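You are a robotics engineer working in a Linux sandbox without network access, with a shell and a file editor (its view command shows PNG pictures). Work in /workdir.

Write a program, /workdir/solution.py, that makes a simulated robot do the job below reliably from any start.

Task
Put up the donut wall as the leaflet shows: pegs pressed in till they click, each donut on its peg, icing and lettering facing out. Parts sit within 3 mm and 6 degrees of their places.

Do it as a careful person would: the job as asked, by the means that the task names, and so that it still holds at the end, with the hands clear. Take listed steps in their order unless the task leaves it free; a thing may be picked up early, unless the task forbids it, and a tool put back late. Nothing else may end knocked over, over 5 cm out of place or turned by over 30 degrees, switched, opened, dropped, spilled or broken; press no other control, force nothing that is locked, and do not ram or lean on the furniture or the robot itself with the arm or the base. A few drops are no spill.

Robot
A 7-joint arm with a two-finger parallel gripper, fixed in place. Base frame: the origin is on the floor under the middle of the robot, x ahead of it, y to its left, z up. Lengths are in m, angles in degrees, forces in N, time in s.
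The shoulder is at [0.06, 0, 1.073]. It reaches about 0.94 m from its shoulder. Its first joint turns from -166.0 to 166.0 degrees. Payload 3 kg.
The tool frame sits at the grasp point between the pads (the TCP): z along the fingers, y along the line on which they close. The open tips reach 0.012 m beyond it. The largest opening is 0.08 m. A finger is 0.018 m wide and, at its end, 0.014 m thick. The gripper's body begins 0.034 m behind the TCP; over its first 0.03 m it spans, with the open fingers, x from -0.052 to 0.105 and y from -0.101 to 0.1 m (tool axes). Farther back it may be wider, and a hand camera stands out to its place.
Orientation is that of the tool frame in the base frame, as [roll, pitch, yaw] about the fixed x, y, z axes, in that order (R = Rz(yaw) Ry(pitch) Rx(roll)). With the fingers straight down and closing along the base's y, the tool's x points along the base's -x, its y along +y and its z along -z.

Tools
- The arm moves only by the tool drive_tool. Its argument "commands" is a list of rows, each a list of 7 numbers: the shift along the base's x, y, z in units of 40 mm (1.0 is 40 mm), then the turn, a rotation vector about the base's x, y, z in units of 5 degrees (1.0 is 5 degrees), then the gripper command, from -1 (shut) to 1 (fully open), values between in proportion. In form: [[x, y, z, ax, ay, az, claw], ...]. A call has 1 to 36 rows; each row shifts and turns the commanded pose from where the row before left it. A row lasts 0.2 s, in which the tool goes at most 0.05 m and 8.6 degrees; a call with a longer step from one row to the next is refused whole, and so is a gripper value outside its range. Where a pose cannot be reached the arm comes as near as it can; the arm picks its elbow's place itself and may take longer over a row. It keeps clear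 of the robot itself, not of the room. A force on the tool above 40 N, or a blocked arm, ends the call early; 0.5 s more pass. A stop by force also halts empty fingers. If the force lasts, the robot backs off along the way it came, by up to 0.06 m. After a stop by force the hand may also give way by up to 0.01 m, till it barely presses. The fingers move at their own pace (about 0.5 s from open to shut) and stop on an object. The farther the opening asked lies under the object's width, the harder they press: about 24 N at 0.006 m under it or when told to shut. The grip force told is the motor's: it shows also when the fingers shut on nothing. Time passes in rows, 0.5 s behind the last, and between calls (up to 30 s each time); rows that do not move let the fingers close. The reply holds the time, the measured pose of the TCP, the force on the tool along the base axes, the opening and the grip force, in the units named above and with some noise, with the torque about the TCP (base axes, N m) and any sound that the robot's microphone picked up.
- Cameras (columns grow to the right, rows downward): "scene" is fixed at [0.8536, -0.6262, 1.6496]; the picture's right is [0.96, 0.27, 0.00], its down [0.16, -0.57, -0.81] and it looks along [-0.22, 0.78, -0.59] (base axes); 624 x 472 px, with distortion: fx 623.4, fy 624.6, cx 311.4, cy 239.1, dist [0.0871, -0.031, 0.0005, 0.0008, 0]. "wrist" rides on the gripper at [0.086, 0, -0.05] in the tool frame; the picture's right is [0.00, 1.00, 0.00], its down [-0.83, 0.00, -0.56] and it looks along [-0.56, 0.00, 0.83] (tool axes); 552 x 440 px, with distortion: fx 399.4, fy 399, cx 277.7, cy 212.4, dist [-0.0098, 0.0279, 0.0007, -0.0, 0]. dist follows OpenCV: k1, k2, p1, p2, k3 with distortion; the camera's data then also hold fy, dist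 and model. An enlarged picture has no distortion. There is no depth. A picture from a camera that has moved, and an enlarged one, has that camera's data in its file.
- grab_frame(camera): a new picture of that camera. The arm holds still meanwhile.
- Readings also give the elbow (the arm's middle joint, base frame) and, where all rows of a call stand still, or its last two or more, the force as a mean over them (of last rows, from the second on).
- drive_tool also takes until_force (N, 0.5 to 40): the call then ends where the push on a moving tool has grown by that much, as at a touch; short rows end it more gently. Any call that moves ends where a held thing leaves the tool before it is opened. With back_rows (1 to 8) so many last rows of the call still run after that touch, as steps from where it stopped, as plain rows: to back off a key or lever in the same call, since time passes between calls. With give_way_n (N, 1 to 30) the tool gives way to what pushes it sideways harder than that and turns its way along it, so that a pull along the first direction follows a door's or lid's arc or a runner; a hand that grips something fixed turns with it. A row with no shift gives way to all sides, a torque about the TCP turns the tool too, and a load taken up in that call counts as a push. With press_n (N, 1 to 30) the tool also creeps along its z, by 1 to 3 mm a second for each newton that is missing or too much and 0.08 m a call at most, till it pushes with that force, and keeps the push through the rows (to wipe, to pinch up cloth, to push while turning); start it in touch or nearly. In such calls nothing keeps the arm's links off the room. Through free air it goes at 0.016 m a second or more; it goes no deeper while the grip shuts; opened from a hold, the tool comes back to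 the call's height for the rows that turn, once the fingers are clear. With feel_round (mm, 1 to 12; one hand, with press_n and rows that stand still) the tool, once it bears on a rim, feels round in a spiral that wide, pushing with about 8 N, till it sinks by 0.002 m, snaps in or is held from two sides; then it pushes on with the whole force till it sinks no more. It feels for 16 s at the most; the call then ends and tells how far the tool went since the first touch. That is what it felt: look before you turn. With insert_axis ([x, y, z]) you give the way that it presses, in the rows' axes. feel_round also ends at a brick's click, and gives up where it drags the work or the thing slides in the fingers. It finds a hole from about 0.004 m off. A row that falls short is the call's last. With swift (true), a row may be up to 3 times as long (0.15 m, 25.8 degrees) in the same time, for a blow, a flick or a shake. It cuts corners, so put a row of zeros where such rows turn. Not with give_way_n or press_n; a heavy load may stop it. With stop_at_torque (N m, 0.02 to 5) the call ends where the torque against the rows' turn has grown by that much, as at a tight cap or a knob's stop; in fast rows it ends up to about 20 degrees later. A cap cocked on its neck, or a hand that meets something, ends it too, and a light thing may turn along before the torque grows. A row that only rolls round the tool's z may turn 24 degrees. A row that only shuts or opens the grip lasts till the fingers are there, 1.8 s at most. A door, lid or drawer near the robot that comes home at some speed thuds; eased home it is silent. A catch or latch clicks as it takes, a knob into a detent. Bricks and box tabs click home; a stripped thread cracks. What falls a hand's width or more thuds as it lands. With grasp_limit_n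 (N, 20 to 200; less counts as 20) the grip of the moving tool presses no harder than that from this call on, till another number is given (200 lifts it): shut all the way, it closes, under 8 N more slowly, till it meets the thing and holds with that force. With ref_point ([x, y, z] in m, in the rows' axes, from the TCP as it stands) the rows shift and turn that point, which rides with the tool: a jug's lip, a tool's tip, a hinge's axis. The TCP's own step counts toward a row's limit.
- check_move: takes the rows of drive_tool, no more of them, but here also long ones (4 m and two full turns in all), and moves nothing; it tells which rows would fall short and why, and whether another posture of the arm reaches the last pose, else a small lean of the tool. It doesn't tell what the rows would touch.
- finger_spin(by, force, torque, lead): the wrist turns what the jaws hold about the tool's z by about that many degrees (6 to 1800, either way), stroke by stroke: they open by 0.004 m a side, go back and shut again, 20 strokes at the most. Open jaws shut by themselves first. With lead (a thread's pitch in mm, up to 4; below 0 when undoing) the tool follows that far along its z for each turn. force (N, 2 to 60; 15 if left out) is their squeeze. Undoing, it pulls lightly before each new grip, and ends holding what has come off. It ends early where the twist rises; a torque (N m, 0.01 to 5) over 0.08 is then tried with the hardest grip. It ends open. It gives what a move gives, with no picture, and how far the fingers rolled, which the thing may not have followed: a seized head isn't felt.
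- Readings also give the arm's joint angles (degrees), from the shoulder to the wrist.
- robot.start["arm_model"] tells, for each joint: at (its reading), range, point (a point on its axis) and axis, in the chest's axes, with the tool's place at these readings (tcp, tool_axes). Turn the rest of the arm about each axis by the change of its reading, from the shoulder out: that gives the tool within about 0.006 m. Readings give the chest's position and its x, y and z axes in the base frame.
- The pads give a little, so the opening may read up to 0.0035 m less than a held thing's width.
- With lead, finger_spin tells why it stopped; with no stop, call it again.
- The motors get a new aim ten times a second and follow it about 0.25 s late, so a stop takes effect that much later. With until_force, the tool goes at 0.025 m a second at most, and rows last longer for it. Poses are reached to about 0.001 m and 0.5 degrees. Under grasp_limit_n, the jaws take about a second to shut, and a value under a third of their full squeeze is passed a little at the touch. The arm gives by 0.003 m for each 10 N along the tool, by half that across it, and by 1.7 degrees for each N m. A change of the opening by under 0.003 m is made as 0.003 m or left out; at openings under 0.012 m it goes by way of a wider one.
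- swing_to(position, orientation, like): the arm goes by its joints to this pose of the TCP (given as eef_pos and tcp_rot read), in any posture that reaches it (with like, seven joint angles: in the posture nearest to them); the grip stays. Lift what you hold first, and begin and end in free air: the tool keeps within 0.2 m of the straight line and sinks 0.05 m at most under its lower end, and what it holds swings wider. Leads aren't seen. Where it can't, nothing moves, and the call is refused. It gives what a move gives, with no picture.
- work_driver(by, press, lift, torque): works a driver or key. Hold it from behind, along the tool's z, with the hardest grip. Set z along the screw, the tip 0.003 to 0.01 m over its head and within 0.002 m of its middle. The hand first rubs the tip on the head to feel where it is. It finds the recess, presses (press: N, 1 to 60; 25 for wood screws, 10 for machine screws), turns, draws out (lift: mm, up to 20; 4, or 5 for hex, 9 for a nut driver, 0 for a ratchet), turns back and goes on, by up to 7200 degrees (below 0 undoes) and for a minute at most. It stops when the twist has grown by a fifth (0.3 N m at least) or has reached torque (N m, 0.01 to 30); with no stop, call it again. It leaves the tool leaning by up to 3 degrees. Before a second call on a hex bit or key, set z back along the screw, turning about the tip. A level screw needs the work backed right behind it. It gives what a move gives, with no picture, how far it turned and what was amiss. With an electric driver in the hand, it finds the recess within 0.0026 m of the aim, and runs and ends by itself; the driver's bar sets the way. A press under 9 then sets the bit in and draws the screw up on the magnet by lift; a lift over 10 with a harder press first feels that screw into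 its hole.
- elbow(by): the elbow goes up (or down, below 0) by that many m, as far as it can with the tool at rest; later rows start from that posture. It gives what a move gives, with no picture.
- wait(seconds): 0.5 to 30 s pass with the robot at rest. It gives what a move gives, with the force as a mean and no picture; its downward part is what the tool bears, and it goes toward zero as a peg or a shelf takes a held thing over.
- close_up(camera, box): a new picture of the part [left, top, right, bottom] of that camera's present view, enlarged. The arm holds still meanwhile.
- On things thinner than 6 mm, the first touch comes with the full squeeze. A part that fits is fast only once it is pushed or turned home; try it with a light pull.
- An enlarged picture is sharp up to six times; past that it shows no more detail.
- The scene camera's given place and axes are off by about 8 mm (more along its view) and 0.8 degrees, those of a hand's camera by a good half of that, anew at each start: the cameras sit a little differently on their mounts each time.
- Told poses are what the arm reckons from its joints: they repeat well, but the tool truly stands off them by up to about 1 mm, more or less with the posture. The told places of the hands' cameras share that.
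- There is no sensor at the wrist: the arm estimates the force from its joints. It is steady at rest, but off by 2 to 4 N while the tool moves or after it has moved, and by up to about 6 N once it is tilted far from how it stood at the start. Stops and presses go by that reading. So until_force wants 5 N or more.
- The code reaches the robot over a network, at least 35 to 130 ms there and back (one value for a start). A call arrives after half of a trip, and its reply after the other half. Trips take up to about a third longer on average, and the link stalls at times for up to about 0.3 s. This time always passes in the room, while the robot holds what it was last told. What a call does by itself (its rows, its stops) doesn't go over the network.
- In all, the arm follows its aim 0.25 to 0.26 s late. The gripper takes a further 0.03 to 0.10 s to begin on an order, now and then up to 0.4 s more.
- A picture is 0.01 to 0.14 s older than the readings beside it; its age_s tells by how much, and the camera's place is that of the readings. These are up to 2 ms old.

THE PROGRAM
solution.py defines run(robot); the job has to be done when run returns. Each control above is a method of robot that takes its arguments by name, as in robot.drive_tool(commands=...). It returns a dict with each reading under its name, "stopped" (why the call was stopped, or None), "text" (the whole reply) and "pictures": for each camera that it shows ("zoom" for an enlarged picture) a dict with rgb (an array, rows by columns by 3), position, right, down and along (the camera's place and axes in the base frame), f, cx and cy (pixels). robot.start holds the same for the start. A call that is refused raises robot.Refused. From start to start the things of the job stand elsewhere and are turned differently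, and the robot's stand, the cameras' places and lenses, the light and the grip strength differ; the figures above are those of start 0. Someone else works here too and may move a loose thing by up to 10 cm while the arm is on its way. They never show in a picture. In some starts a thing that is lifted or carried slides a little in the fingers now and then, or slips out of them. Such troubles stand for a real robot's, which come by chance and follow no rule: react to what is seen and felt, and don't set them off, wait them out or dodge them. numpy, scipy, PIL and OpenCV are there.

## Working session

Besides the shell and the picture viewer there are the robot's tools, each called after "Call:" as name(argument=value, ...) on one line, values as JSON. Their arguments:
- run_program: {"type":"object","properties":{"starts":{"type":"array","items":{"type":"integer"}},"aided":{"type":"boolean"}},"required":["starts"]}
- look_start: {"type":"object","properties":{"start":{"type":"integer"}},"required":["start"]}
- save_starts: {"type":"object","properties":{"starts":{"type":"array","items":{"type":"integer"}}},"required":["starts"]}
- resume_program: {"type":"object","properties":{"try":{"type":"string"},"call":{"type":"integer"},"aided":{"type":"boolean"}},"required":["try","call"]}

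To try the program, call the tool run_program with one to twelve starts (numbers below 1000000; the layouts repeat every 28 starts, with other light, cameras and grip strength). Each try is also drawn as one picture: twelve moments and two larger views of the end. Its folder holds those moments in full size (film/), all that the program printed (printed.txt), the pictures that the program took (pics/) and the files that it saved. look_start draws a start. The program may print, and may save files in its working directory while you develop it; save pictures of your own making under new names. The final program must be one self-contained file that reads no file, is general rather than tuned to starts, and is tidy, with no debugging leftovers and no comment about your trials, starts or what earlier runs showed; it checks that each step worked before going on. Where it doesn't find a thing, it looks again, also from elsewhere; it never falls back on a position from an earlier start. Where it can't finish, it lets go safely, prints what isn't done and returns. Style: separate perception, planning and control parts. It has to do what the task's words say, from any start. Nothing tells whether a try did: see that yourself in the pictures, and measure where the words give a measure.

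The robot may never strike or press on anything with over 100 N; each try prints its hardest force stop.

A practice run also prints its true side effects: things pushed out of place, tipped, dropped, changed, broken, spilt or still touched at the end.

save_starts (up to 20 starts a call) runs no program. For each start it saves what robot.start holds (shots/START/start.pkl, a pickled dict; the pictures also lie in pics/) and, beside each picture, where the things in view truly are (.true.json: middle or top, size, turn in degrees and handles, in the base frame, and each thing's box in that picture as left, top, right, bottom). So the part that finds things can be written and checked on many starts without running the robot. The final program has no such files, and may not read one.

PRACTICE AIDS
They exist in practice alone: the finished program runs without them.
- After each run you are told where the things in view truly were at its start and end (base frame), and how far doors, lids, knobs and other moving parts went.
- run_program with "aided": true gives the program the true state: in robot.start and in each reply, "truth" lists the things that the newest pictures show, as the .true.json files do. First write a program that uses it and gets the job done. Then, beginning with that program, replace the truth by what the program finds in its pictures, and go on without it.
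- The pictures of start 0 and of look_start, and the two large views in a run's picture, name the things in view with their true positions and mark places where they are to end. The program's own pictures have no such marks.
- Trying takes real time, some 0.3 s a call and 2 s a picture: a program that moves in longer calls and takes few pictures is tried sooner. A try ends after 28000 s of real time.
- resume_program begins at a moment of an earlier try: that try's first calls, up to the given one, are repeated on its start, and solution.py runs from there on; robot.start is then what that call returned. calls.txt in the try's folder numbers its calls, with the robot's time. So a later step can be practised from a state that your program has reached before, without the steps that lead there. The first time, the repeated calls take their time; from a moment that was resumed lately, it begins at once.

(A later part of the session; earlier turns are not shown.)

View /workdir/dev/end_mont0.png

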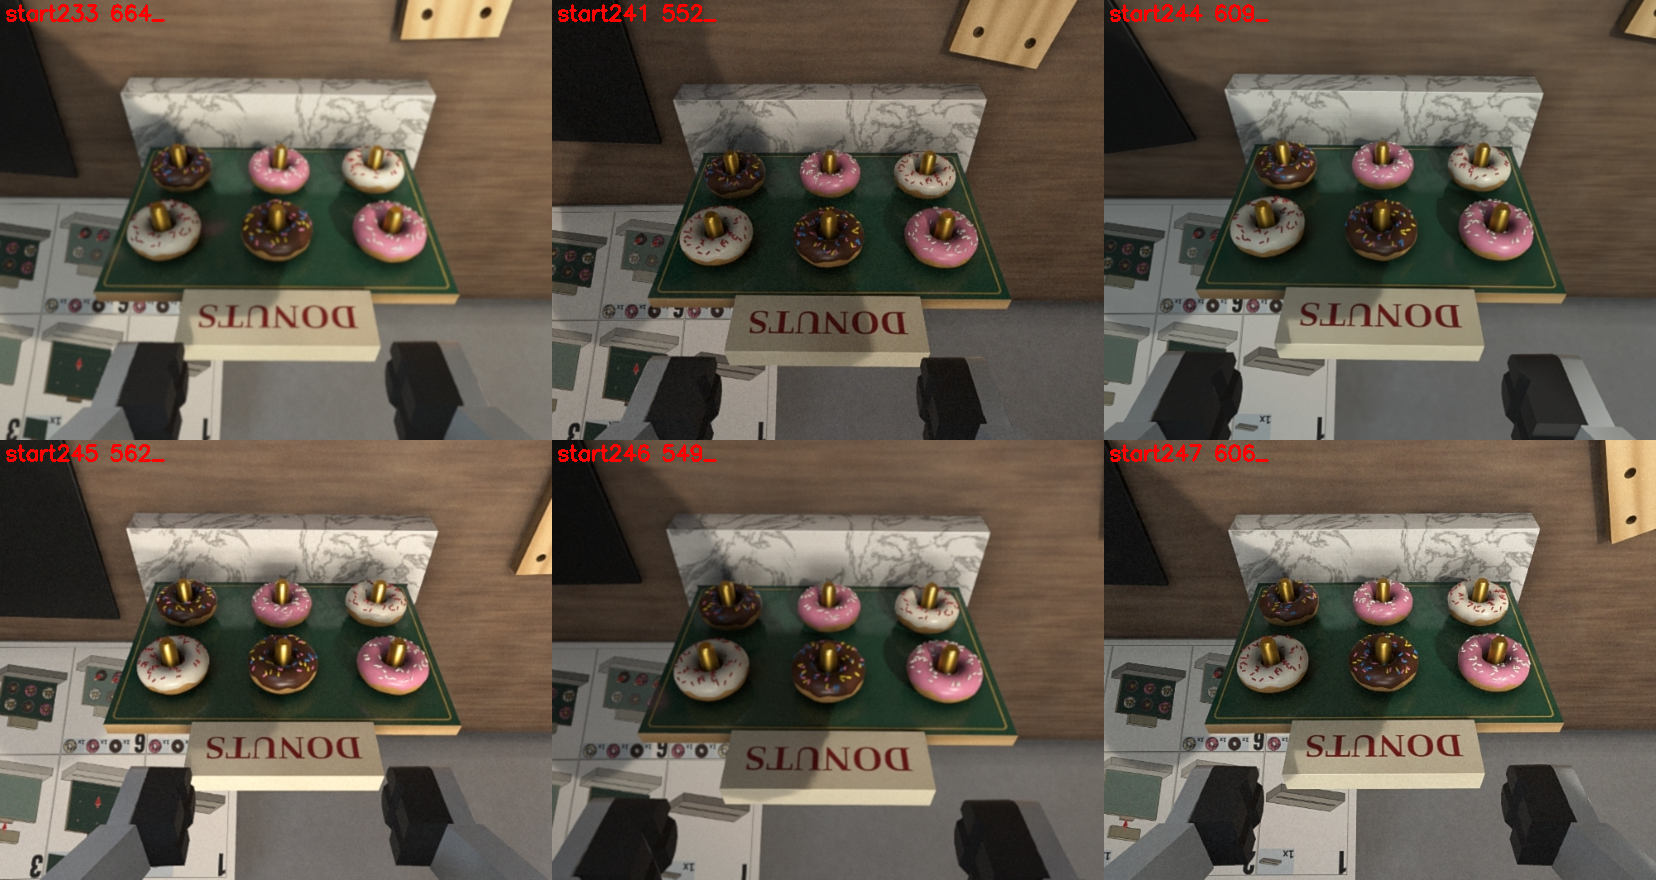

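View /workdir/dev/end_mont1.png

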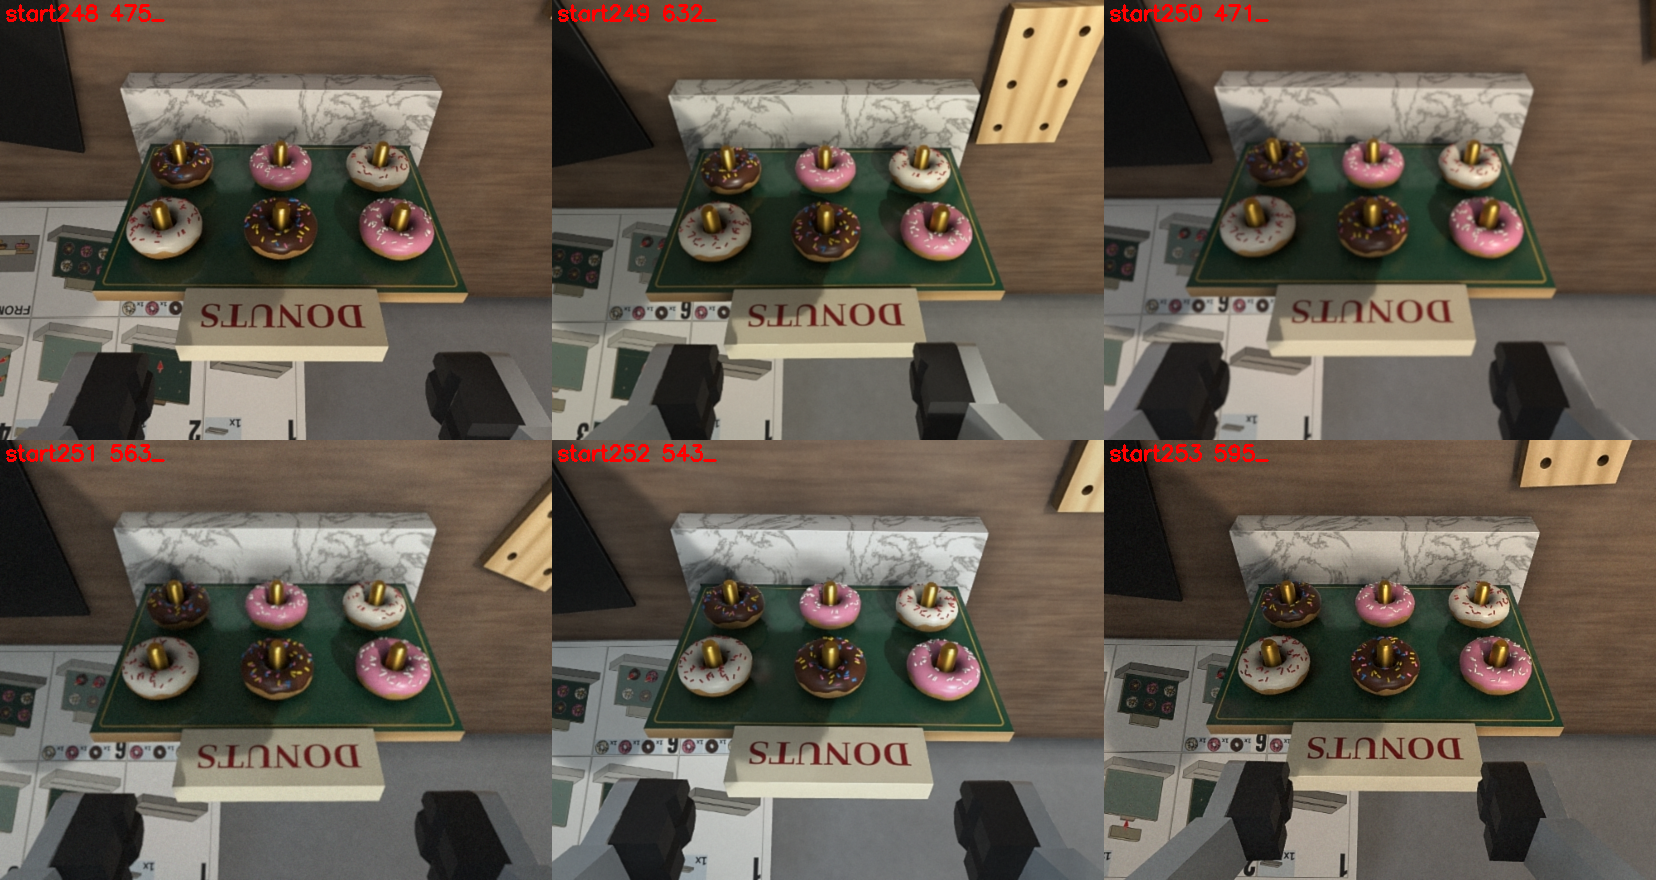

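View /workdir/dev/end_mont2.png

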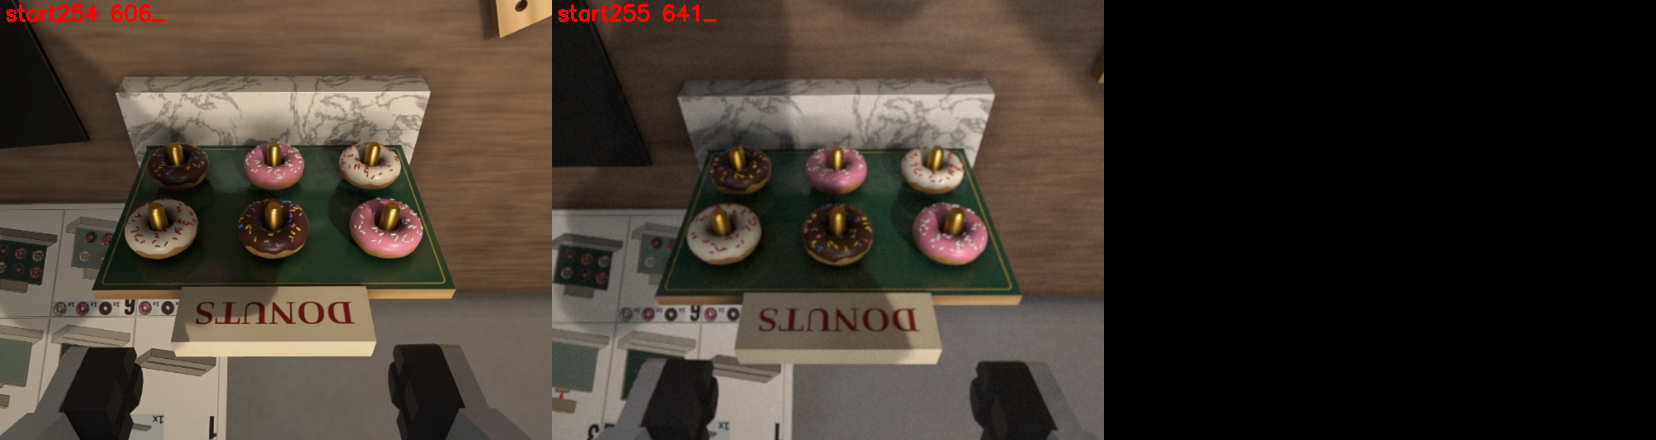

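```bash
cd /workdir; for r in runs/07[12]_*; do echo "== $r"; cat $r/printed.txt; done; grep -n -i -E "open\(|pickle|truth|imwrite|DEV|start [0-9]|trial|TODO|import " solution.py
```

```text
== runs/071_start233
put up board: the board is not where it was
hang donut: it slipped out of the fingers
The donut wall is up.
== runs/071_start241
hang donut: it slipped out of the fingers
The donut wall is up.
== runs/072_start244
hang donut: it slipped out of the fingers
hang donut: the donut had to be laid out first
The donut wall is up.
== runs/072_start245
hang donut: the donut is not where it was
The donut wall is up.
== runs/072_start246
hang donut: the donut had to be laid out first
The donut wall is up.
== runs/072_start247
press peg: it slipped out of the fingers
hang donut: the donut had to be laid out first
The donut wall is up.
== runs/072_start248
The donut wall is up.
== runs/072_start249
hang donut: it slipped out of the fingers
hang donut: the donut had to be laid out first
The donut wall is up.
== runs/072_start250
The donut wall is up.
== runs/072_start251
hang donut: the donut had to be laid out first
The donut wall is up.
== runs/072_start252
hang donut: the donut had to be laid out first
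hang donut: the donut had to be laid out first
The donut wall is up.
== runs/072_start253
hang donut: the donut had to be laid out first
hang donut: it slipped out of the fingers
The donut wall is up.
== runs/072_start254
hang donut: it slipped out of the fingers
hang donut: found no way to lay the donut out
hang donut: found no way to lay the donut out
hang donut: the donut had to be laid out first
The donut wall is up.
== runs/072_start255
press peg: it slipped out of the fingers
press peg: it slipped out of the fingers
press peg: it slipped out of the fingers
press peg: the peg had to be set down anew first
hang donut: the donut had to be laid out first
The donut wall is up.
8:import collections
9:import contextlib
10:import copy
11:import functools
12:import itertools
13:import time
14:import warnings
16:import cv2
17:import numpy as np
18:from scipy import ndimage
19:from scipy.spatial.transform import Rotation
443:        def residuals(trial):
444:            moved, remount = guess @ nudge(trial[:6]), nudge(trial[6:12])
447:            return trial[12] + np.concatenate(misses)
```

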